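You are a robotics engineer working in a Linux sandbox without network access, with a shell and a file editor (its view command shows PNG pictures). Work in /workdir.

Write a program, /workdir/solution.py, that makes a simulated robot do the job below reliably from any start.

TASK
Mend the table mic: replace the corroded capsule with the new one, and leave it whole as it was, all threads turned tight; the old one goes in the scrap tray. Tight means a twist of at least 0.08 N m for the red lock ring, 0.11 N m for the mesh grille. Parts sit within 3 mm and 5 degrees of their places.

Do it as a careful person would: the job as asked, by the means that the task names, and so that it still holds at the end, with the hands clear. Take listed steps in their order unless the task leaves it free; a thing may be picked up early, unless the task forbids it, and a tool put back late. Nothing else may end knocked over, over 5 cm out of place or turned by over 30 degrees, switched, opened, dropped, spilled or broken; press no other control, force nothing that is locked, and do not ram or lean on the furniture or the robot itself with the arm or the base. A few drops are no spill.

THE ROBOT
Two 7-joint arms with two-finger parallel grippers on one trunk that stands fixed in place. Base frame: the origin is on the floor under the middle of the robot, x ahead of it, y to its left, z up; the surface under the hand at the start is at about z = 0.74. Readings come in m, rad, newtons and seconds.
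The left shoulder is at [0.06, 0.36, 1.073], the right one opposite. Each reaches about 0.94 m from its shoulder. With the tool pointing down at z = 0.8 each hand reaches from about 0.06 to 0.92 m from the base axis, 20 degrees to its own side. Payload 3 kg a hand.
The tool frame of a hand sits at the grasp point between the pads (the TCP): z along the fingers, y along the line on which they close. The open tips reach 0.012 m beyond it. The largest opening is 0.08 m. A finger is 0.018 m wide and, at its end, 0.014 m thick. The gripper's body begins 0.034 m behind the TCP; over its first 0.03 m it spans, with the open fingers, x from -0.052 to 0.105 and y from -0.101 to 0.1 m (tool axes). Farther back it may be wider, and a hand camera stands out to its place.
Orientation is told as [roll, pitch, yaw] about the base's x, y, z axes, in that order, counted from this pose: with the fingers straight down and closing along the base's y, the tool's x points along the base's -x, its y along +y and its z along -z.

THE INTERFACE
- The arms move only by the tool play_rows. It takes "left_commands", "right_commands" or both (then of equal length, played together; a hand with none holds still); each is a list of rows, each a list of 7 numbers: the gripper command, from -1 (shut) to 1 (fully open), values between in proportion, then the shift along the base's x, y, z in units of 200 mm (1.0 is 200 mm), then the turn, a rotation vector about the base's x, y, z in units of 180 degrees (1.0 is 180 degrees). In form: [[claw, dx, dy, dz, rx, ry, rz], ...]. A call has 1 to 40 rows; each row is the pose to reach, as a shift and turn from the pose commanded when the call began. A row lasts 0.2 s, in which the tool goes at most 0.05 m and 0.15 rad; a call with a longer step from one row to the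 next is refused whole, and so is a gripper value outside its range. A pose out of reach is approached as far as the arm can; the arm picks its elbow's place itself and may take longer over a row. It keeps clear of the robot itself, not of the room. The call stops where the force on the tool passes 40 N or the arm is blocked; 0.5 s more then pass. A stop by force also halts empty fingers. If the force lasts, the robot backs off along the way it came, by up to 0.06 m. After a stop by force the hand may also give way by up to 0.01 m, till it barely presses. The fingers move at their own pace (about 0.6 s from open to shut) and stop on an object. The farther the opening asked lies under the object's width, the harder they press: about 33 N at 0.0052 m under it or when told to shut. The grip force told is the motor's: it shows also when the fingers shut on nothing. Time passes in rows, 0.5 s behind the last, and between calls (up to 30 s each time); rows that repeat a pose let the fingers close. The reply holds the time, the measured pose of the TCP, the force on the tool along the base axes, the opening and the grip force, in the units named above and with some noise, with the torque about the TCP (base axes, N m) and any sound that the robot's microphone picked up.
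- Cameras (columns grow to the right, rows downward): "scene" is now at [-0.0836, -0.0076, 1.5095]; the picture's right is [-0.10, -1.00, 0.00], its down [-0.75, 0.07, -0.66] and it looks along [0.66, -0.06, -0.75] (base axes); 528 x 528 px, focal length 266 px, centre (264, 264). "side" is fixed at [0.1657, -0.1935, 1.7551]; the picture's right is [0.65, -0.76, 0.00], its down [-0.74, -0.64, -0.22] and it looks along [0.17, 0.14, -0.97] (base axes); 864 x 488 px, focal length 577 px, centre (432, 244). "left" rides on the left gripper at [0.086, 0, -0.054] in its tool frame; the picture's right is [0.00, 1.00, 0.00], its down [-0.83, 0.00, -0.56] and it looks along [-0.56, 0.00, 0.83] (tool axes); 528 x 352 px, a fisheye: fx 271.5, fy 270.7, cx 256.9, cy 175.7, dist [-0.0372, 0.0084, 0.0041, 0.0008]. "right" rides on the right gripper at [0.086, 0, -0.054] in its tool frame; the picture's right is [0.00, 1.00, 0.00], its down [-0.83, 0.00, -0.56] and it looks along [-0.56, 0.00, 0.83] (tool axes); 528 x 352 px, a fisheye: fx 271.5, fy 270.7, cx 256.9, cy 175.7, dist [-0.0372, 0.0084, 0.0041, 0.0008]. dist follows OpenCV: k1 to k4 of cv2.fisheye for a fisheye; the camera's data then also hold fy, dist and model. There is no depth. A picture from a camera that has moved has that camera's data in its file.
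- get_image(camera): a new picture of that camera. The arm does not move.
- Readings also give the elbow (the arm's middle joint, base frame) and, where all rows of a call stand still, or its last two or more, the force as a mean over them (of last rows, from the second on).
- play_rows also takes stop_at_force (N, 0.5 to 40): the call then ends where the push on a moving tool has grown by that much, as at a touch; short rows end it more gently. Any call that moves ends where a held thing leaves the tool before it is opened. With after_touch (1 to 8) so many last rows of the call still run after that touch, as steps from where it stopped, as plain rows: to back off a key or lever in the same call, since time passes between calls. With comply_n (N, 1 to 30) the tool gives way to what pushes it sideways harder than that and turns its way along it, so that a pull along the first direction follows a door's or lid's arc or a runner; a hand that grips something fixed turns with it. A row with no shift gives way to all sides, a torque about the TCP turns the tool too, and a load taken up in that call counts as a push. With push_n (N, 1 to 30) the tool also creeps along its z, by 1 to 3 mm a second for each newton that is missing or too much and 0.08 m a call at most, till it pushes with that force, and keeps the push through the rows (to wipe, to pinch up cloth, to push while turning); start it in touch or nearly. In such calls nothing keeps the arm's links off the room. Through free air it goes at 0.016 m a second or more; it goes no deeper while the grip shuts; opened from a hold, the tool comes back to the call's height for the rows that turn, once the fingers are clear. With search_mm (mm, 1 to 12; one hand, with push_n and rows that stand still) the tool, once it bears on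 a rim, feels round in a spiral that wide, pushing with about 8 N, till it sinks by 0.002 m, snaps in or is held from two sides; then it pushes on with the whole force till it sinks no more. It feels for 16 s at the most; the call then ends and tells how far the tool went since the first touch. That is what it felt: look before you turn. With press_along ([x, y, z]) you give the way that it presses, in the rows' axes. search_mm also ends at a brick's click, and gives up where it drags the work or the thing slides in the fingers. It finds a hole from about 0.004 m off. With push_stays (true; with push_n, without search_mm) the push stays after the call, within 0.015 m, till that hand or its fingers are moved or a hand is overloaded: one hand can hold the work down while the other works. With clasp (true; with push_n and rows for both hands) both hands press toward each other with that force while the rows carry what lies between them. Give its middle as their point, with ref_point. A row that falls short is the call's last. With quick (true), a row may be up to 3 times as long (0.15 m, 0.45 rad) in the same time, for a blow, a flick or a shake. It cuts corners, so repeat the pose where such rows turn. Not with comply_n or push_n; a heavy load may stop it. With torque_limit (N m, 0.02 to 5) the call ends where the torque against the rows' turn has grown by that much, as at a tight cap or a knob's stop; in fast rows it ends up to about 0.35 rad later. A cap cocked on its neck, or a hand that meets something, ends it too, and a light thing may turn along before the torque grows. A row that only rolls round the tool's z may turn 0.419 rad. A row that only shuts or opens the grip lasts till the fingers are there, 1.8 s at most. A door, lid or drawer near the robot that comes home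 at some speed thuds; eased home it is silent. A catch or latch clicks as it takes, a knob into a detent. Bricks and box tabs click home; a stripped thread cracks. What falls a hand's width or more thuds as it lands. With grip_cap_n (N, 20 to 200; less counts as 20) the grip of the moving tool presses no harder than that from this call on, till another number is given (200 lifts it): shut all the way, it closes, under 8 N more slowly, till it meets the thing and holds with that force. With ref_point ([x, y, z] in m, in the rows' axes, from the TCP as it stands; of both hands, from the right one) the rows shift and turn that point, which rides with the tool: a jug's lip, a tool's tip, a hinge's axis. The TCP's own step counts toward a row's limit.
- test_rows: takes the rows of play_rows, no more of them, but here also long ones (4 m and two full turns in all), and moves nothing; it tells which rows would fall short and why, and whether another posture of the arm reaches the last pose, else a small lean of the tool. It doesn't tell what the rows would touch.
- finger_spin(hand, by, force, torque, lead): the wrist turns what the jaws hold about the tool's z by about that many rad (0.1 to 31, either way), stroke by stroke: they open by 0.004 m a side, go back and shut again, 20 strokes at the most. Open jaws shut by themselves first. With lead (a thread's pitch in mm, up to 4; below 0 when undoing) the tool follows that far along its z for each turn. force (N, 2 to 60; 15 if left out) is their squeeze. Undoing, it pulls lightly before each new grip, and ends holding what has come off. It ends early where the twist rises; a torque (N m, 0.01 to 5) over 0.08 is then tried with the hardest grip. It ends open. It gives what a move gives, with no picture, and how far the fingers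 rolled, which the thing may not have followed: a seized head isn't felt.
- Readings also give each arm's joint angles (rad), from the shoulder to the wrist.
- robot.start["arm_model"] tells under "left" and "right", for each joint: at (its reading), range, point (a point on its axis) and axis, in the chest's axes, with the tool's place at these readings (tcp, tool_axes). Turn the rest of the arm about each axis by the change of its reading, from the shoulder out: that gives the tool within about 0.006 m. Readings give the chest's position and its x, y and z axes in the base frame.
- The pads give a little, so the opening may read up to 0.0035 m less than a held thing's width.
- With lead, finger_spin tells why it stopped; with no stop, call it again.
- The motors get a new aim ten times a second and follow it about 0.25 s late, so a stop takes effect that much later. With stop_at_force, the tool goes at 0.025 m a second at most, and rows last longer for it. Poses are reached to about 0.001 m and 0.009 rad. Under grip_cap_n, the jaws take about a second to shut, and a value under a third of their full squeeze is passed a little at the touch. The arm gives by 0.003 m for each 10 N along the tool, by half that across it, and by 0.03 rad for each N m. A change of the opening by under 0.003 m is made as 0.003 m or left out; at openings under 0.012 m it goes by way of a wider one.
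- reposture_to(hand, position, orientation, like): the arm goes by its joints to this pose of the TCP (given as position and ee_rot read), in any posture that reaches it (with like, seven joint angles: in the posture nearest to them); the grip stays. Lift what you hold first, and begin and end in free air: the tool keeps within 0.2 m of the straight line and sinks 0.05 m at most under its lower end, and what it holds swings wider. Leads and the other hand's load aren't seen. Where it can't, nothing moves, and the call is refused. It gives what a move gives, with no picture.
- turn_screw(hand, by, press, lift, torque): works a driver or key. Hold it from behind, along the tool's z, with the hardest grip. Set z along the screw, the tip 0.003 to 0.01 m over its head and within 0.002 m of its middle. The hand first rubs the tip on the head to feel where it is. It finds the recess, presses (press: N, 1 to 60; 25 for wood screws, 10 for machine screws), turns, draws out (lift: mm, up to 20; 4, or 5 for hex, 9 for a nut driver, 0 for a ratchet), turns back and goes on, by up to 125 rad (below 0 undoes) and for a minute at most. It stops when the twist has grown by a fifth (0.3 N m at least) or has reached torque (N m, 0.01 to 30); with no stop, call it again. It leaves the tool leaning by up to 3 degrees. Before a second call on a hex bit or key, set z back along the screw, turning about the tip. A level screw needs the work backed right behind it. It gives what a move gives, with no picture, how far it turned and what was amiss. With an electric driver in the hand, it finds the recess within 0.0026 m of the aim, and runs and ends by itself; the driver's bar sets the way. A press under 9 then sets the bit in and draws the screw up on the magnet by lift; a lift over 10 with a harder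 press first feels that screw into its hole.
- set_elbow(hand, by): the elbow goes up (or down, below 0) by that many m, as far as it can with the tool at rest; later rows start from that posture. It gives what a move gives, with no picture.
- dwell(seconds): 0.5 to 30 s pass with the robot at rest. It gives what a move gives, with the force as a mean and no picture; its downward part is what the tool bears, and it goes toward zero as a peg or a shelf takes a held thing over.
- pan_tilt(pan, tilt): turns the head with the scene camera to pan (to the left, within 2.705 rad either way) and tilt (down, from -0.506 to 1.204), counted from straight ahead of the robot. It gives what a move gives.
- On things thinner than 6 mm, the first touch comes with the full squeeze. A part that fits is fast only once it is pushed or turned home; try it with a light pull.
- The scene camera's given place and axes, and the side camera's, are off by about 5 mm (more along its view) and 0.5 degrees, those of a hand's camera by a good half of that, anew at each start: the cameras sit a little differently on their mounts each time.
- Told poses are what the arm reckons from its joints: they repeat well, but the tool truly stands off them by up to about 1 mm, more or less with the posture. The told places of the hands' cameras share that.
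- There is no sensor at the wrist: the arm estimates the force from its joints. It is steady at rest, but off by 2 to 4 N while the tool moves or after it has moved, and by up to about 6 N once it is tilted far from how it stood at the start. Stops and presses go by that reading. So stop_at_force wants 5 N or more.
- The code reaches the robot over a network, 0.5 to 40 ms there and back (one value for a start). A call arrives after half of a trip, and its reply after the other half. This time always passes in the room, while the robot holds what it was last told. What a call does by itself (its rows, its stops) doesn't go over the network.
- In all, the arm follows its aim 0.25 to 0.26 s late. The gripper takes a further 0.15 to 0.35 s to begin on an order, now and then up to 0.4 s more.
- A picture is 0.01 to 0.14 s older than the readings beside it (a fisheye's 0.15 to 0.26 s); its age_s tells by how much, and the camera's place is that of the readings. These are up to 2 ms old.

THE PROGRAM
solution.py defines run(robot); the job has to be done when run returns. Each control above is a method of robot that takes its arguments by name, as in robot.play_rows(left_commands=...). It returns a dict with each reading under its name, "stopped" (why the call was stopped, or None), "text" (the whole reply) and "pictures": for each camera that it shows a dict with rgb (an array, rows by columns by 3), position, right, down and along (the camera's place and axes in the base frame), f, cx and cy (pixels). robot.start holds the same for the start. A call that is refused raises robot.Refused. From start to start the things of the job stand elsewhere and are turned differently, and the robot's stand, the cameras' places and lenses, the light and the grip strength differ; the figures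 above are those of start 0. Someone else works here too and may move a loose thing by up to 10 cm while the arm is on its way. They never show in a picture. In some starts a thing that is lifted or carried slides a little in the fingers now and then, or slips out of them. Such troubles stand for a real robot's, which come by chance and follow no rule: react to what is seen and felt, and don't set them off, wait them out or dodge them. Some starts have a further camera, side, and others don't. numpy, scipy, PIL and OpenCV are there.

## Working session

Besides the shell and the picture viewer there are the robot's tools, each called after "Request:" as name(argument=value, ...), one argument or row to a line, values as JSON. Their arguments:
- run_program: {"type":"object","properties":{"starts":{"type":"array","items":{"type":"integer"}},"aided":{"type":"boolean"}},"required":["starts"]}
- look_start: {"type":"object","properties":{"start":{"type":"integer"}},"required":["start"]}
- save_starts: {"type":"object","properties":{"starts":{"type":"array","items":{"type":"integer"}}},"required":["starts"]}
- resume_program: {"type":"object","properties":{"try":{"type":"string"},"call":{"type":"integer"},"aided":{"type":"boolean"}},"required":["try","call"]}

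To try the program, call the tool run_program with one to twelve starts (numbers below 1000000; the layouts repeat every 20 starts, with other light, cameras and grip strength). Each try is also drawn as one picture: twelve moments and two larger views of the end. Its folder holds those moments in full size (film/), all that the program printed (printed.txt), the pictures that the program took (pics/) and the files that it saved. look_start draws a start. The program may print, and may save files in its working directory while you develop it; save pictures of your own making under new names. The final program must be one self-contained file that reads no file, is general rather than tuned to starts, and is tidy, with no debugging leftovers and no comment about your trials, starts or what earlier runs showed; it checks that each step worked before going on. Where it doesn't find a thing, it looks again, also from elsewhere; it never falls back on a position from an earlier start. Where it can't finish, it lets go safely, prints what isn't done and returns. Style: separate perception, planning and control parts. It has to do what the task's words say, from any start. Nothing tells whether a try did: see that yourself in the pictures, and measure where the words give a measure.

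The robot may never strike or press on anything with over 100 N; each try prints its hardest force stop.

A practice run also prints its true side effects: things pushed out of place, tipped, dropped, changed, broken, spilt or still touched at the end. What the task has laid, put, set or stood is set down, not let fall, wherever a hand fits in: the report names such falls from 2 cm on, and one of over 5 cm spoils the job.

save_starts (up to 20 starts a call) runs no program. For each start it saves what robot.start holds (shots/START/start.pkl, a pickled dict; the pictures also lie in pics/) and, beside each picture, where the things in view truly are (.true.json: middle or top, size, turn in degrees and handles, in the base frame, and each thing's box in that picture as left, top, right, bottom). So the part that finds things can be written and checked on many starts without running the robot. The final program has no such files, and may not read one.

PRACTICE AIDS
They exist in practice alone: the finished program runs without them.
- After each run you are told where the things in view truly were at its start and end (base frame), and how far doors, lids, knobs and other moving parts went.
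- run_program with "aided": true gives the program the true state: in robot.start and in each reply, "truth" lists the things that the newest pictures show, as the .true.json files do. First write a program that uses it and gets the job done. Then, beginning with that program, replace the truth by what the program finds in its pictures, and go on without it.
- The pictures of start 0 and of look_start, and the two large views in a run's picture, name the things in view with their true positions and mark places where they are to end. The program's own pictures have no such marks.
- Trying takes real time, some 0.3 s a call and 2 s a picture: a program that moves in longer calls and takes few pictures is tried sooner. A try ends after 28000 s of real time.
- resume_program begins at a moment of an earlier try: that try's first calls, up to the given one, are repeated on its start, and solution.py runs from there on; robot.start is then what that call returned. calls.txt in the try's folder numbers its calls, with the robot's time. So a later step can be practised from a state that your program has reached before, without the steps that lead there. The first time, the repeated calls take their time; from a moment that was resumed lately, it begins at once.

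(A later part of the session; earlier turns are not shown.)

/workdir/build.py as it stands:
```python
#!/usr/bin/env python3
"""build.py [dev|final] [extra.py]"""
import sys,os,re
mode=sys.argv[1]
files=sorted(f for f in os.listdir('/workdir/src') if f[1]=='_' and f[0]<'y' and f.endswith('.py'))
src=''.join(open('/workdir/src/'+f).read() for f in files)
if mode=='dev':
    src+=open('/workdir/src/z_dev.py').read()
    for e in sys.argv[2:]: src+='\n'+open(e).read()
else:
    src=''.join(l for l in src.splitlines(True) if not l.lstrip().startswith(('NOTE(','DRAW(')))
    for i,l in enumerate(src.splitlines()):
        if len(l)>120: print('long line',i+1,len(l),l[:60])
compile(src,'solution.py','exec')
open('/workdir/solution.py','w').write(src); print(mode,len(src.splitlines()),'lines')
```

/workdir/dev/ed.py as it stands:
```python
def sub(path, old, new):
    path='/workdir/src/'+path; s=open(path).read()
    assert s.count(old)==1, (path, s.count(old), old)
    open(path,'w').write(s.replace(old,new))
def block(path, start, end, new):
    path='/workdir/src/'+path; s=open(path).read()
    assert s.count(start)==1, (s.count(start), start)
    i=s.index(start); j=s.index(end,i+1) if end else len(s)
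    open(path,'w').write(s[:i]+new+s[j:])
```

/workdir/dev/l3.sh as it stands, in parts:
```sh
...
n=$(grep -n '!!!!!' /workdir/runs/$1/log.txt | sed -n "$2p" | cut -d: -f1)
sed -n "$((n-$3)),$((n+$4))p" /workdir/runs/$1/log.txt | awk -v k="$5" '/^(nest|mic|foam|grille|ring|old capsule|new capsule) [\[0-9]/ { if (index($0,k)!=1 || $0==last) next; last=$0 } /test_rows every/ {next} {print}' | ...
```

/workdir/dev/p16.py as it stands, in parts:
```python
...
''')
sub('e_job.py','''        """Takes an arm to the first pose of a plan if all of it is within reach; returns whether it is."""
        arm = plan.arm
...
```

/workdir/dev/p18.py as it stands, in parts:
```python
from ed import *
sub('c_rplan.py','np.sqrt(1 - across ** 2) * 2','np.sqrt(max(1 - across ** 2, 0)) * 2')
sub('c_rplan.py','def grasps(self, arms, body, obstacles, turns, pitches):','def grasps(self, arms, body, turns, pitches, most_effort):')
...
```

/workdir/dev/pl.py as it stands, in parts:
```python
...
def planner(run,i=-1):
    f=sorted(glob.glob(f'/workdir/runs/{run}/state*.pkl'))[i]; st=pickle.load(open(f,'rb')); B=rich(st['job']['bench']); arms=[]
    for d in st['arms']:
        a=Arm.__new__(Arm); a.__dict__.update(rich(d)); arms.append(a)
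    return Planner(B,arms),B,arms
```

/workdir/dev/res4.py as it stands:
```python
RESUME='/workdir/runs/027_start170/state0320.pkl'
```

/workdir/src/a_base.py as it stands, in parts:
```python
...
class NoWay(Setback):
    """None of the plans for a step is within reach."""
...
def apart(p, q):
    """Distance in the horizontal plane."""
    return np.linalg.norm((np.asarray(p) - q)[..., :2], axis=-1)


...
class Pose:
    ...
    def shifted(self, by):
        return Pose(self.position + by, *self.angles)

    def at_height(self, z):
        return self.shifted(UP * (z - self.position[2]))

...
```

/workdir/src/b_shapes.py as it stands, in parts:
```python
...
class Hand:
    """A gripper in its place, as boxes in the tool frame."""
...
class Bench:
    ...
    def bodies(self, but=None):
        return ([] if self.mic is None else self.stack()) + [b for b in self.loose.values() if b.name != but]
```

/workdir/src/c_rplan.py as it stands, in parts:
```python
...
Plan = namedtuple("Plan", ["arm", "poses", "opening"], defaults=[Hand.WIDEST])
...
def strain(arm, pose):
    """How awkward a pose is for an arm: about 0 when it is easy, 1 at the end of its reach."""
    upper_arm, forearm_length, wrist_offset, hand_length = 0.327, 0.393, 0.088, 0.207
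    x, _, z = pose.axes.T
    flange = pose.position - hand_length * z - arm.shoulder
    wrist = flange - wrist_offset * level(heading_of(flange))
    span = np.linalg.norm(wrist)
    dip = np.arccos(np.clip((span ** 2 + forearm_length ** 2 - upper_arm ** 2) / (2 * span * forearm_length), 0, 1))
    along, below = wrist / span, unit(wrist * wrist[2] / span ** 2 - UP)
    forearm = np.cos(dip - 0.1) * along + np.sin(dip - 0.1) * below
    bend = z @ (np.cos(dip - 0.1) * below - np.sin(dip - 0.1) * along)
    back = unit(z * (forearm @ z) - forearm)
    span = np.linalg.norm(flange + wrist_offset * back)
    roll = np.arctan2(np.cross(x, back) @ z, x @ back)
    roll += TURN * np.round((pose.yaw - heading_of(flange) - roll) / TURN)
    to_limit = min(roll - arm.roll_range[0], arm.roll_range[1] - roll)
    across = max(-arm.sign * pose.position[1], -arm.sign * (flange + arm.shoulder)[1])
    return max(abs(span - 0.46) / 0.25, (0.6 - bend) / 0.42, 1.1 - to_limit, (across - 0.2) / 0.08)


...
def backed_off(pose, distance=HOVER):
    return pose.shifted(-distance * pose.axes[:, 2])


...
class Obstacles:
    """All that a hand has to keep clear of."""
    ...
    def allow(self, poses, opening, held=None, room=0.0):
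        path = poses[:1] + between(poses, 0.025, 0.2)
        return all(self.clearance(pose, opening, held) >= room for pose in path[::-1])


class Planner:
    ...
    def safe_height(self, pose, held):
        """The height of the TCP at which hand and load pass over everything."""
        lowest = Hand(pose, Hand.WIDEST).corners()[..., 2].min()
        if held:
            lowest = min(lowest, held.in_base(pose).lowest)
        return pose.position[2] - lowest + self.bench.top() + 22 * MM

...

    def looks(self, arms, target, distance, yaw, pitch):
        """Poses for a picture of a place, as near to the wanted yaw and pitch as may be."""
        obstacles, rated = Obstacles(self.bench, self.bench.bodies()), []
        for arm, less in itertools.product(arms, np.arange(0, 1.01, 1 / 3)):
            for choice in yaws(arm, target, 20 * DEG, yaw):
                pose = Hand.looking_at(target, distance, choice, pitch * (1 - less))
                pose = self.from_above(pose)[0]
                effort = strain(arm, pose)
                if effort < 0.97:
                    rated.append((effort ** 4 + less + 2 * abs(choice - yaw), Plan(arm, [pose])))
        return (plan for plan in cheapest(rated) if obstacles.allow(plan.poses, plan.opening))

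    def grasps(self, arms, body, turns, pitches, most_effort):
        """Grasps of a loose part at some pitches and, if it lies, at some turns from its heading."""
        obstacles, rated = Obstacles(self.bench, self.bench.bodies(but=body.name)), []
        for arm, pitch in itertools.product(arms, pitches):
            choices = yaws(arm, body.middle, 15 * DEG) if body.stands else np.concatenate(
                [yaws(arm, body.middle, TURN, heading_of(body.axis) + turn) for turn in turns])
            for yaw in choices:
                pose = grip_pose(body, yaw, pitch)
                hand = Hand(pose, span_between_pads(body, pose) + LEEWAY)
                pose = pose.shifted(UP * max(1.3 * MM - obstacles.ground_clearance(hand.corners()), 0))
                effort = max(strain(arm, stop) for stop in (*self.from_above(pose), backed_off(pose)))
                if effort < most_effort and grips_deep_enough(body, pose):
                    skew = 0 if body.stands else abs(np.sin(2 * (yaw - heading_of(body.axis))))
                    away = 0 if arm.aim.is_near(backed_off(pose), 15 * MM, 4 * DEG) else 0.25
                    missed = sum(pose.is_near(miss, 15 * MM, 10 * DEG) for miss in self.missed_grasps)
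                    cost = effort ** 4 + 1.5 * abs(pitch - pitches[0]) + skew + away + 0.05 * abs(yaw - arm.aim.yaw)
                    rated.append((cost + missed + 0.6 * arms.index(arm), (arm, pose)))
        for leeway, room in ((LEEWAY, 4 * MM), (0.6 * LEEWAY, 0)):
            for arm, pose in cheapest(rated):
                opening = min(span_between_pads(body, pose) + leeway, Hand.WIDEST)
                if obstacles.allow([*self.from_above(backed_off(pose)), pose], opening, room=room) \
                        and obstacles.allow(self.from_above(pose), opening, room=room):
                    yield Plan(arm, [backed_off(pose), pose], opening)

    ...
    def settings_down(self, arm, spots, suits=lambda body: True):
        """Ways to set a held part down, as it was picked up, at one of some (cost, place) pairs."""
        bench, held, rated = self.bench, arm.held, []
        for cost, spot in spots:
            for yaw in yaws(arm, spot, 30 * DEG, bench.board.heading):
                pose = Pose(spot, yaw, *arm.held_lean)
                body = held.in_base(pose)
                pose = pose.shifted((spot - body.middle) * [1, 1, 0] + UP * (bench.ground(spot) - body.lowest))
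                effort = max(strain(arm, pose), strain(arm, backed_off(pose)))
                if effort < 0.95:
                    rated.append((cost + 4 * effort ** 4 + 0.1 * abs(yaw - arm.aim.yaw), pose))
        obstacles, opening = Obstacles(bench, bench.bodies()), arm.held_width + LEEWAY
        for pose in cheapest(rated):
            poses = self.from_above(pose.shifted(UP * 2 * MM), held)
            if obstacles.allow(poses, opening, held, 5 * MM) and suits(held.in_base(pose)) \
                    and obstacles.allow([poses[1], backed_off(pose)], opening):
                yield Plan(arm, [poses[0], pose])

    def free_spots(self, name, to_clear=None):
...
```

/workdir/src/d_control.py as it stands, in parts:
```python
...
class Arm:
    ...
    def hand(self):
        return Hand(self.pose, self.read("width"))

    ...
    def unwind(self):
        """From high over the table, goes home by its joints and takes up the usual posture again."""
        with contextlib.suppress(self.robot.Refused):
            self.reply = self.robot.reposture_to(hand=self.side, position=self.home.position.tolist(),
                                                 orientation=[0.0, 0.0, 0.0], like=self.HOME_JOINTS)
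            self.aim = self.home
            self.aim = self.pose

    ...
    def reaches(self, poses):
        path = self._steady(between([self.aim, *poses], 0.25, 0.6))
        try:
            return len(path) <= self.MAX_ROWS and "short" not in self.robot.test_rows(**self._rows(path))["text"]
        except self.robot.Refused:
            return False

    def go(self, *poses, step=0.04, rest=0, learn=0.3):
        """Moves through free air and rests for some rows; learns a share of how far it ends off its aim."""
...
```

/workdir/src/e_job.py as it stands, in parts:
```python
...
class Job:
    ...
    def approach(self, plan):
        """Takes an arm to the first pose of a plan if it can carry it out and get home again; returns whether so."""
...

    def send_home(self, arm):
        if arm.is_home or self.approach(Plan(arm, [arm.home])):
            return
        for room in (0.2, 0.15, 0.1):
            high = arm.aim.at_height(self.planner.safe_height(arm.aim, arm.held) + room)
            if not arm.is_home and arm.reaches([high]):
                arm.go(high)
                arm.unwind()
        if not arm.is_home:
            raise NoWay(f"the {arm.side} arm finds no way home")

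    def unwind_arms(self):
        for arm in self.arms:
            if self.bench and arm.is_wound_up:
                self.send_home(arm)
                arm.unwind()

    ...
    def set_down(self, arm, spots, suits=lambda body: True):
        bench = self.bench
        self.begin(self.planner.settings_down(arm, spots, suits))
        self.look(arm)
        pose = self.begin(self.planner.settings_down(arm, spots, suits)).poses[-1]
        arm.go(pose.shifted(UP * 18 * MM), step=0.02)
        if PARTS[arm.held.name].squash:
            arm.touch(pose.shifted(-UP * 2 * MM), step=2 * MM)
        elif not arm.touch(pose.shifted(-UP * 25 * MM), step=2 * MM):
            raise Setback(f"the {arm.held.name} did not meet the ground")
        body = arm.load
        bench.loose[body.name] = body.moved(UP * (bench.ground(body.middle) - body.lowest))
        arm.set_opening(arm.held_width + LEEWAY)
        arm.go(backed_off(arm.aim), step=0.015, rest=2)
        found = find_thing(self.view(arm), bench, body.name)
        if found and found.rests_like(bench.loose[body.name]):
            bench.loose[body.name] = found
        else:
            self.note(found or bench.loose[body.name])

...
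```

```bash
cd /workdir; cp -r src src_bak5; cd dev; time python3 cov.py 144 > cov_before.txt; cat > p19.py <<'E'
from ed import *
sub('c_rplan.py','''    return max(abs(span - 0.46) / 0.25, (0.6 - bend) / 0.42, 1.1 - to_limit, (across - 0.2) / 0.08)
''','''    to_other_arm = apart(flange + arm.shoulder, arm.shoulder * [1, -1, 1])
    return max(abs(span - 0.46) / 0.25, (0.6 - bend) / 0.42, 1.1 - to_limit, (across - 0.2) / 0.08,
               (0.3 - to_other_arm) / 0.07)
''')
sub('c_rplan.py','''                yield Plan(arm, [poses[0], pose])
''','''                yield Plan(arm, [poses[0], pose, backed_off(pose)])
''')
sub('e_job.py','''settings_down(arm, spots, suits)).poses[-1]''','''settings_down(arm, spots, suits)).poses[1]''')
sub('c_rplan.py','''                    rated.append((cost + missed + 0.6 * arms.index(arm), (arm, pose)))
''','''                    rated.append((cost + missed + 5 * (hand.opening > Hand.WIDEST) + 0.6 * arms.index(arm), (arm, pose)))
''')
sub('c_rplan.py','''    def looks(self, arms, target, distance, yaw, pitch):
''','''    def escapes(self, arm):
        """Poses high over the table to which an arm may rise, straight up or aslant."""
        obstacles = Obstacles(self.bench, self.bench.bodies())
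        for room, ahead, outward in itertools.product((0.2, 0.15, 0.1), (0, 0.12), (0, 0.12)):
            high = arm.aim.at_height(self.safe_height(arm.aim, arm.held) + room).shifted([ahead, arm.sign * outward, 0])
            if not (ahead or outward) or obstacles.allow([arm.aim, high], arm.opening, arm.held):
                yield high

    def looks(self, arms, target, distance, yaw, pitch):
''')
block('e_job.py','''    def send_home(self, arm):''','''    def unwind_arms''','''    def send_home(self, arm):
        if arm.is_home or self.approach(Plan(arm, [arm.home])):
            return
        for high in itertools.islice(filter(lambda pose: arm.reaches([pose]), self.planner.escapes(arm)), 3):
            arm.go(high)
            arm.unwind()
            if arm.is_home or self.approach(Plan(arm, [arm.home])):
                return
        raise NoWay(f"the {arm.side} arm finds no way home")

''')
E
python3 p19.py; cd ..; python3 build.py dev; cd dev; python3 cov.py 144 > cov_after.txt; cat cov_before.txt; echo; cat cov_after.txt; grep -n "class Hand" -A28 ../src/b_shapes.py
```

```text
dev 2199 lines
grille 36 carry 35 mount 19
foam 36 carry 35 mount 27
ring 36 carry 36 mount 26
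new capsule 36 carry 36 mount 27
foam [ 0.06 -0.04  0.02] [-0.7 -0.7  0. ]
grille [0.21 0.24 0.01] [0.9 0.4 0. ]

grille 36 carry 35 mount 18
foam 36 carry 35 mount 27
ring 36 carry 36 mount 26
new capsule 36 carry 36 mount 27
foam [ 0.06 -0.04  0.02] [-0.7 -0.7  0. ]
grille [0.21 0.24 0.01] [0.9 0.4 0. ]
200:class Hand:
201-    """A gripper in its place, as boxes in the tool frame."""
202-
203-    CAMERA = np.array([86.0, 0.0, -54.0]) * MM
204-    GAZE = unit(np.array([-0.56, 0.0, 0.83]))
205-    TIP, HALF_FINGER, WIDEST = 12 * MM, 9 * MM, 80 * MM
206-    BODY = np.array([[(-52, -101, -66), (105, 101, -34)], [(-56, -56, -280), (56, 56, -66)]]) * MM
207-    CORNERS = np.array(list(itertools.product((0, 1), repeat=3)))
208-
209-    def __init__(self, pose, opening):
210-        self.pose, self.opening = pose, opening
211-
212-    def fingers(self):
213-        half = self.opening / 2 / MM
214-        boxes = [[(-9, half, -12), (9, half + 14, 12)], [(-9, half + 4, -36), (9, half + 26, -8)]]
215-        return np.array(boxes + [np.sort(np.array(box) * [1, -1, 1], axis=0) for box in boxes]) * MM
216-
217-    def boxes(self):
218-        return np.concatenate([self.fingers(), self.BODY])
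219-
220-    def corners(self):
221-        """The corners of each box, in the base frame."""
222-        boxes = self.boxes()
223-        return self.pose.to_base(boxes[:, :1] + self.CORNERS * (boxes[:, 1:] - boxes[:, :1]))
224-
225-    def cloud(self):
226-        points = []
227-        for low, high in self.boxes():
228-            ticks = [np.linspace(a, b, int((b - a) / 0.025) + 2) for a, b in zip(low, high)]
real	0m12.045s
user	0m22.936s
sys	0m0.119s
```

```bash
cd /workdir; awk 'length>120 {print FILENAME": "FNR}' src/[a-e]_*.py; echo "RESUME='/workdir/runs/031_start180/state0162.pkl'" > dev/res4.py; python3 build.py dev dev/res4.py
```

```text
src/c_rplan.py: 175
dev 2201 lines
```

Request:
resume_program(
  try="031_start180",
  call=162,
  aided=true,
)

```text
start 180: the program ran to its end; ended at 791 s after 325 calls; force stops 0; side effects: none; picture: runs/032_start180/film.png
truly, at the start (base frame, m): new capsule middle [0.346, -0.232, 0.76], turned 147.0 degrees; mesh grille middle [0.32, -0.145, 0.868], turned -90.0 degrees; scrap tray top [0.475, 0.185, 0.753], turned -90.0 degrees; blue project board middle [0.38, -0.025, 0.75], turned -90.0 degrees; scrap tray middle [0.475, 0.185, 0.76], turned -90.0 degrees; microphone leaflet middle [0.675, -0.025, 0.873], turned -90.0 degrees; table mic middle [0.32, -0.145, 0.8], turned -90.0 degrees; cooler swing button middle [0.677, -0.669, 0.76], slid to -0.0 (shut 0.0, open 0.001); cooler cool button middle [0.648, -0.7, 0.76], slid to -0.0 (shut 0.0, open 0.001); cooler speed button middle [0.618, -0.731, 0.76], slid to -0.0 (shut 0.0, open 0.001)
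truly, at the end (base frame, m): new capsule middle [0.321, -0.142, 0.86], turned -72.0 degrees; mesh grille middle [0.321, -0.141, 0.868], turned -26.0 degrees; corroded capsule middle [0.475, 0.187, 0.771], turned -88.0 degrees; scrap tray top [0.475, 0.185, 0.753], turned -90.0 degrees; teal band t-shirt middle [0.627, 0.569, 0.776], its own corners (two of the hem, then the upper outer ends) [[0.623, 0.648, 0.745], [0.631, 0.576, 0.745], [0.529, 0.52, 0.745], [0.704, 0.624, 0.745]], the middle of its top edge [0.604, 0.485, 0.749], 21% lying open; shirt basket middle [0.618, 0.572, 0.785], turned 180.0 degrees; cooler cool button middle [0.648, -0.7, 0.76], slid to -0.0 (shut 0.0, open 0.001); cooler speed button middle [0.618, -0.731, 0.76], slid to -0.0 (shut 0.0, open 0.001); cooler swing button middle [0.677, -0.669, 0.76], slid to -0.0 (shut 0.0, open 0.001)
truly, parts that move: cooler swing button slides from 0 (shut) to 1 (open) mm: -0 at the start, -0 to -0 on the way, -0 at the end; cooler cool button slides from 0 (shut) to 1 (open) mm: -0 at the start, -0 to -0 on the way, -0 at the end; cooler speed button slides from 0 (shut) to 1 (open) mm: -0 at the start, -0 to -0 on the way, -0 at the end
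Setback: no pose for the next step is within reach
Setback: the new capsule had to be moved for a better grip
The ring is tight at 0.51 N m.
The grille is tight at 0.41 N m.
The mic is mended.
```

```bash
cd /workdir; sed -n 1,75p runs/032_start180/log.txt | grep -v "^\(nest\|mic\|foam\|ring\|grille\|old capsule\|new capsule\) " | sed "s/; the commanded pose.*//; s/{'stop_at_force': 7.0}/SF/; s/F \[[^]]*\] Tz [^ ]*//" | cut -c1-190
```

```text
===== put_on ['new capsule']
#164 285.4 l 17 [0.4211, 0.5124, 1.0935] [-0.2, 0.1, -0.2]  w 0.0311 g 0.1   
#165 286.9 l 1 [0.4211, 0.5124, 1.0934] [-0.2, 0.1, -0.2]  w 0.0799 g 0.0   
#167 290.5 r 15 [0.3762, -0.2524, 0.8049] [-32.5, 44.0, -0.3]  w 0.0799 g 0.1   
#168 291.8 r 1 [0.3762, -0.2523, 0.805] [-32.5, 43.9, -0.3]  w 0.0377 g 0.0   
#169 pic x030 right 
      T yellow foam liner [0.382, 0.167, 0.764] yaw -88.0 tilt 0
      T new capsule [0.345, -0.233, 0.76] yaw -163.0 tilt 98
      T red lock ring [0.277, 0.042, 0.756] yaw -20.0 tilt 0
      T mesh grille [0.433, 0.016, 0.783] yaw -23.0 tilt 0
      T corroded capsule [0.474, 0.186, 0.771] yaw -88.0 tilt 0
      T table mic [0.32, -0.143, 0.8] yaw -88.0 tilt 0
#171 293.6 r 3 [0.375, -0.2551, 0.8054] [-34.3, 43.9, -0.3]  w 0.0377 g 0.1   
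#172 296.5 r 12 [0.3434, -0.2337, 0.766] [-34.3, 44.0, -0.3]  w 0.0377 g 0.2 SF  
#173 297.8 r 1 [0.3435, -0.2336, 0.7661] [-34.3, 44.1, 0.2]  w 0.0215 g 40.6   
#174 299.9 r 8 [0.3433, -0.2335, 0.8917] [-34.3, 44.1, 0.2]  w 0.0215 g 40.8   
!!!!! no pose for the next step is within reach
#175 301.2 r 1 [0.3432, -0.2334, 0.8915] [-34.3, 44.1, 0.2]  w 0.0215 g 40.6   
#177 302.9 r 5 [0.3532, -0.2599, 0.8913] [-30.1, 44.0, -0.2]  w 0.0215 g 41.3   
#178 pic x031 right 
      T new capsule [0.355, -0.26, 0.885] yaw -160.0 tilt 98
#179 test_rows every row is in reach cpu 1.3
#180 305.3 r 3 [0.3533, -0.2599, 0.8913] [-30.1, 44.0, -0.2]  w 0.0215 g 41.1   
#181 307.0 r 6 [0.3526, -0.2597, 0.7848] [-30.1, 44.0, -0.1]  w 0.0215 g 40.9   
#182 309.8 r 22 [0.3532, -0.2595, 0.766] [-30.2, 44.0, -0.2]  w 0.0215 g 41.4 SF ["stopped in row 11 (right hand): the force on the tool changed by as much as was asked
#183 310.9 r 17 [0.3532, -0.2595, 0.766] [-30.2, 44.0, -0.2]  w 0.0215 g 40.5 SF ["stopped in row 3 (right hand): the force on the tool changed by as much as was asked
#184 312.0 r 1 [0.3532, -0.2595, 0.766] [-30.2, 44.0, -0.2]  w 0.0363 g 0.1   
#185 313.7 r 6 [0.3859, -0.2786, 0.8058] [-30.2, 44.0, -0.2]  w 0.0363 g 0.0   
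#186 pic x032 right 
      T new capsule [0.354, -0.26, 0.76] yaw -161.0 tilt 98
#188 317.7 r 16 [0.42, -0.5106, 1.0923] [0.3, 0.1, 0.1]  w 0.0363 g 0.1   
#189 319.5 r 1 [0.4203, -0.5106, 1.0929] [0.3, 0.2, 0.1]  w 0.0799 g 0.1   
===== put_on ['new capsule']
#191 324.9 r 24 [0.3597, -0.2644, 0.8181] [149.6, -12.1, 0.1]  w 0.0799 g 0.0   
#192 326.5 r 1 [0.3596, -0.2645, 0.8181] [149.6, -12.1, 0.0]  w 0.0377 g 0.1   
#193 pic x033 right 
#195 327.9 r 3 [0.3588, -0.2646, 0.8182] [149.6, -12.1, 0.0]  w 0.0377 g 0.2   
#196 330.8 r 12 [0.3493, -0.2585, 0.764] [149.6, -12.1, 0.0]  w 0.0377 g 0.1 SF  
#197 332.1 r 1 [0.3493, -0.2585, 0.764] [149.6, -12.1, 0.1]  w 0.0159 g 41.2   
#198 334.2 r 8 [0.3491, -0.2589, 0.8893] [149.6, -12.2, 0.1]  w 0.0159 g 41.7   
#200 338.4 r 16 [0.2745, 0.2119, 0.8898] [-120.0, -11.7, 0.2]  w 0.0159 g 40.5   
#201 pic x034 right 
      T new capsule [0.277, 0.217, 0.886] yaw -42.0 tilt 93
      T scrap tray [0.475, 0.185, 0.76] yaw -90.0 tilt 0
#202 test_rows every row is in reach cpu 2.0
#203 341.6 r 3 [0.2745, 0.2119, 0.8899] [-120.0, -11.7, 0.2]  w 0.0159 g 40.6   
#204 343.3 r 6 [0.2747, 0.2112, 0.7823] [-120.0, -12.1, -0.2]  w 0.0159 g 41.5   
#205 346.0 r 22 [0.2744, 0.2117, 0.7637] [-120.0, -12.1, -0.2]  w 0.0159 g 40.5 SF ["stopped in row 11 (right hand): the force on the tool changed by as much as was asked
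#206 347.2 r 17 [0.2744, 0.2118, 0.7637] [-120.0, -12.1, -0.2]  w 0.0159 g 40.6 SF ["stopped in row 3 (right hand): the force on the tool changed by as much as was asked
#207 348.1 r 1 [0.2744, 0.2118, 0.7636] [-120.0, -12.1, -0.2]  w 0.0307 g 0.0   
#208 349.8 r 6 [0.2805, 0.221, 0.8175] [-120.0, -12.1, -0.2]  w 0.0307 g 0.1   
#209 pic x035 right 
      T new capsule [0.276, 0.217, 0.76] yaw -70.0 tilt 98
!!!!! the new capsule had to be moved for a better grip
#210 351.0 r 1 [0.2804, 0.221, 0.8174] [-120.0, -12.1, -0.2]  w 0.0459 g 0.0   
#212 352.3 r 4 [0.2866, 0.2313, 0.8713] [-120.0, -12.1, -0.2]  w 0.0459 g 0.1   
#214 360.0 r 36 [0.4201, -0.5097, 1.093] [-0.2, -0.2, 0.3]  w 0.0459 g 0.0   
#215 361.1 r 1 [0.4201, -0.5096, 1.093] [-0.2, -0.2, 0.3]  w 0.0799 g 0.0   
===== put_on ['new capsule']
#217 368.8 r 36 [0.2651, 0.1961, 0.8176] [-119.3, 16.0, 0.0]  w 0.0799 g 0.1   
#218 370.4 r 1 [0.2652, 0.196, 0.8176] [-119.3, 16.0, 0.0]  w 0.0377 g 0.0   
#219 pic x036 right 
```

```bash
cd /workdir; grep -l "crack" runs/*/log.txt runs/*/printed.txt 2>/dev/null | head; for s in 031_start188; do grep "twist\|=====.*tighten" runs/$s/log.txt; done; grep -h "is tight" runs/03[12]*/printed.txt runs/02[4-9]*/printed.txt | awk '{print $2, $6}' | sort | awk '{a[$1]=a[$1]" "$2} END {for (k in a) print k, a[k]}'; grep -A14 "===== tighten \['ring" runs/031_start188/log.txt | head -0; awk '/===== tighten \[.ring/,/===== put_on \[.foam/' runs/031_start188/log.txt | tail -32 | cut -c1-150
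```

```text
===== tighten ['ring']
twist 2.977 0.080
twist 2.991 0.160
twist 3.005 0.210
twist 3.019 0.150
===== tighten ['grille']
twist 2.894 -0.030
twist 2.963 0.100
twist 2.977 0.110
twist 2.991 0.170
twist 3.005 0.470
grille  0.20 0.23 0.25 0.25 0.25 0.27 0.27 0.29 0.31 0.31 0.39 0.40 0.40 0.41 0.41 0.45 0.45 0.46 0.46 0.47 0.51 0.52 0.52 0.52 0.55 0.57 0.58 0.64
ring  0.15 0.23 0.23 0.23 0.24 0.25 0.25 0.26 0.27 0.29 0.30 0.31 0.34 0.37 0.38 0.39 0.40 0.41 0.42 0.42 0.43 0.44 0.45 0.48 0.49 0.50 0.51 0.51 0.51 0.54 0.59 0.63
#243 414.4 l 15 [0.3188, -0.0939, 0.8615] [39.3, -0.1, 0.3] F [1.1, -2.5, -2.8] Tz -0.23 w 0.0464 g 0.0   
#244 416.2 l 1 [0.3187, -0.0935, 0.8616] [38.9, 0.0, 0.2] F [1.78, -2.41, -2.2] Tz -0.21 w 0.0312 g 42.4   
#245 421.5 l 18 [0.3199, -0.0937, 0.8609] [110.9, 0.3, 0.1] F [1.8, -1.4, 0.8] Tz -0.09 w 0.0312 g 42.0 {'torque_limit': 0.35}  
#246 425.4 l 15 [0.3186, -0.0937, 0.8613] [39.5, 0.3, 0.0] F [0.8, -2.8, -1.9] Tz -0.23 w 0.046 g 0.1   
#247 426.6 l 1 [0.3189, -0.0933, 0.8607] [39.2, 0.2, 0.0] F [0.96, -3.16, -0.93] Tz -0.14 w 0.0312 g 41.7   
#248 430.6 l 18 [0.3197, -0.0936, 0.8601] [110.6, 0.0, -0.1] F [3.9, -0.2, 1.2] Tz -0.13 w 0.0312 g 41.7 {'torque_limit': 0.35}  
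#249 435.0 l 15 [0.3182, -0.0934, 0.8603] [39.4, 0.2, -0.1] F [0.9, -1.5, -1.5] Tz -0.03 w 0.046 g 0.1   
#250 435.9 l 1 [0.3185, -0.0937, 0.8603] [39.2, 0.2, -0.1] F [1.6, -2.08, -1.71] Tz 0.0 w 0.0315 g 41.8   
#251 438.8 l 12 [0.32, -0.0925, 0.8601] [-133.6, 0.1, -0.1] F [2.8, 0.8, 2.2] Tz -0.02 w 0.0315 g 41.5 {'torque_limit': 0.35}  
#252 439.7 l 2 [0.3201, -0.0926, 0.8601] [-138.8, -0.2, -0.3] F [0.4, -0.5, 0.8] Tz 0.05 w 0.0315 g 41.6   
#253 440.6 l 2 [0.3201, -0.0926, 0.8601] [-143.6, 0.1, -0.2] F [1.5, -1.2, -0.7] Tz -0.02 w 0.0315 g 41.9   
#254 441.5 l 2 [0.3202, -0.0927, 0.8601] [-148.7, -0.1, -0.2] F [1.1, -1.8, 0.3] Tz -0.03 w 0.0315 g 41.9   
#255 442.4 l 2 [0.3202, -0.0928, 0.86] [-153.8, -0.1, -0.3] F [0.9, -1.4, 1.6] Tz -0.04 w 0.0315 g 41.6   
#256 443.3 l 2 [0.3202, -0.0928, 0.86] [-158.8, -0.2, -0.2] F [1.0, -2.3, 0.5] Tz 0.04 w 0.0315 g 42.0   
#257 444.2 l 2 [0.3202, -0.0929, 0.86] [-163.7, 0.2, -0.3] F [1.1, -2.5, 1.0] Tz 0.02 w 0.0315 g 42.3   
#258 445.1 l 2 [0.3203, -0.093, 0.86] [-168.8, 0.0, -0.2] F [0.1, -1.9, 2.5] Tz 0.0 w 0.0315 g 42.6   
#259 446.0 l 1 [0.3202, -0.0926, 0.8588] [-168.8, 0.0, -0.2] F [0.77, -1.76, -0.64] Tz -0.08 w 0.0467 g 0.0   
twist 2.977 0.080
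#260 447.1 l 1 [0.3202, -0.0927, 0.8589] [-168.8, 0.0, -0.2] F [0.99, -2.27, -1.91] Tz -0.07 w 0.0315 g 41.9   
#261 448.0 l 2 [0.3202, -0.0928, 0.8589] [-173.6, 0.0, -0.1] F [-0.3, -1.0, -1.1] Tz 0.02 w 0.0315 g 41.6   
#262 449.1 l 1 [0.3202, -0.0928, 0.8588] [-173.6, 0.0, -0.1] F [0.01, -1.28, -1.26] Tz -0.14 w 0.0464 g 0.0   
twist 2.991 0.160
#263 450.2 l 1 [0.3202, -0.0928, 0.8588] [-173.6, 0.0, -0.1] F [0.11, -1.52, -1.27] Tz -0.13 w 0.0315 g 41.7   
#264 451.1 l 2 [0.3203, -0.0929, 0.859] [-178.2, 0.0, -0.1] F [1.4, -3.8, -1.4] Tz 0.13 w 0.0315 g 42.5   
#265 452.2 l 1 [0.3203, -0.0928, 0.859] [-178.7, 0.0, -0.2] F [1.32, -3.76, -2.01] Tz -0.08 w 0.0464 g 0.1   
twist 3.005 0.210
#266 453.4 l 1 [0.3203, -0.0929, 0.859] [-178.7, 0.0, -0.1] F [1.26, -3.89, -2.16] Tz -0.07 w 0.0315 g 42.3   
#267 454.2 l 2 [0.3205, -0.0929, 0.8591] [176.4, 0.0, -0.1] F [0.3, -1.0, -2.1] Tz 0.06 w 0.0312 g 41.8   
#268 455.4 l 1 [0.3206, -0.0929, 0.859] [176.2, 0.1, -0.1] F [0.38, -1.01, -2.81] Tz -0.09 w 0.0464 g 0.1   
twist 3.019 0.150
#269 456.7 l 4 [0.3204, -0.0924, 0.9137] [176.2, 0.1, 0.0] F [0.4, -2.8, -2.3] Tz -0.1 w 0.0464 g 0.0   
===== put_on ['foam']
```

```bash
cd /workdir/dev; cat > p20.py <<'E'
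from ed import *
sub('c_rplan.py','''                    rated.append((cost + missed + 5 * (hand.opening > Hand.WIDEST) + 0.6 * arms.index(arm), (arm, pose)))
''','''                    cost += missed + 5 * (hand.opening > Hand.WIDEST) + 0.6 * arms.index(arm)
                    rated.append((cost, (arm, pose)))
''')
E
python3 p20.py; cd ..; python3 build.py final; python3 build.py dev
```

```text
final 2094 lines
dev 2200 lines
```

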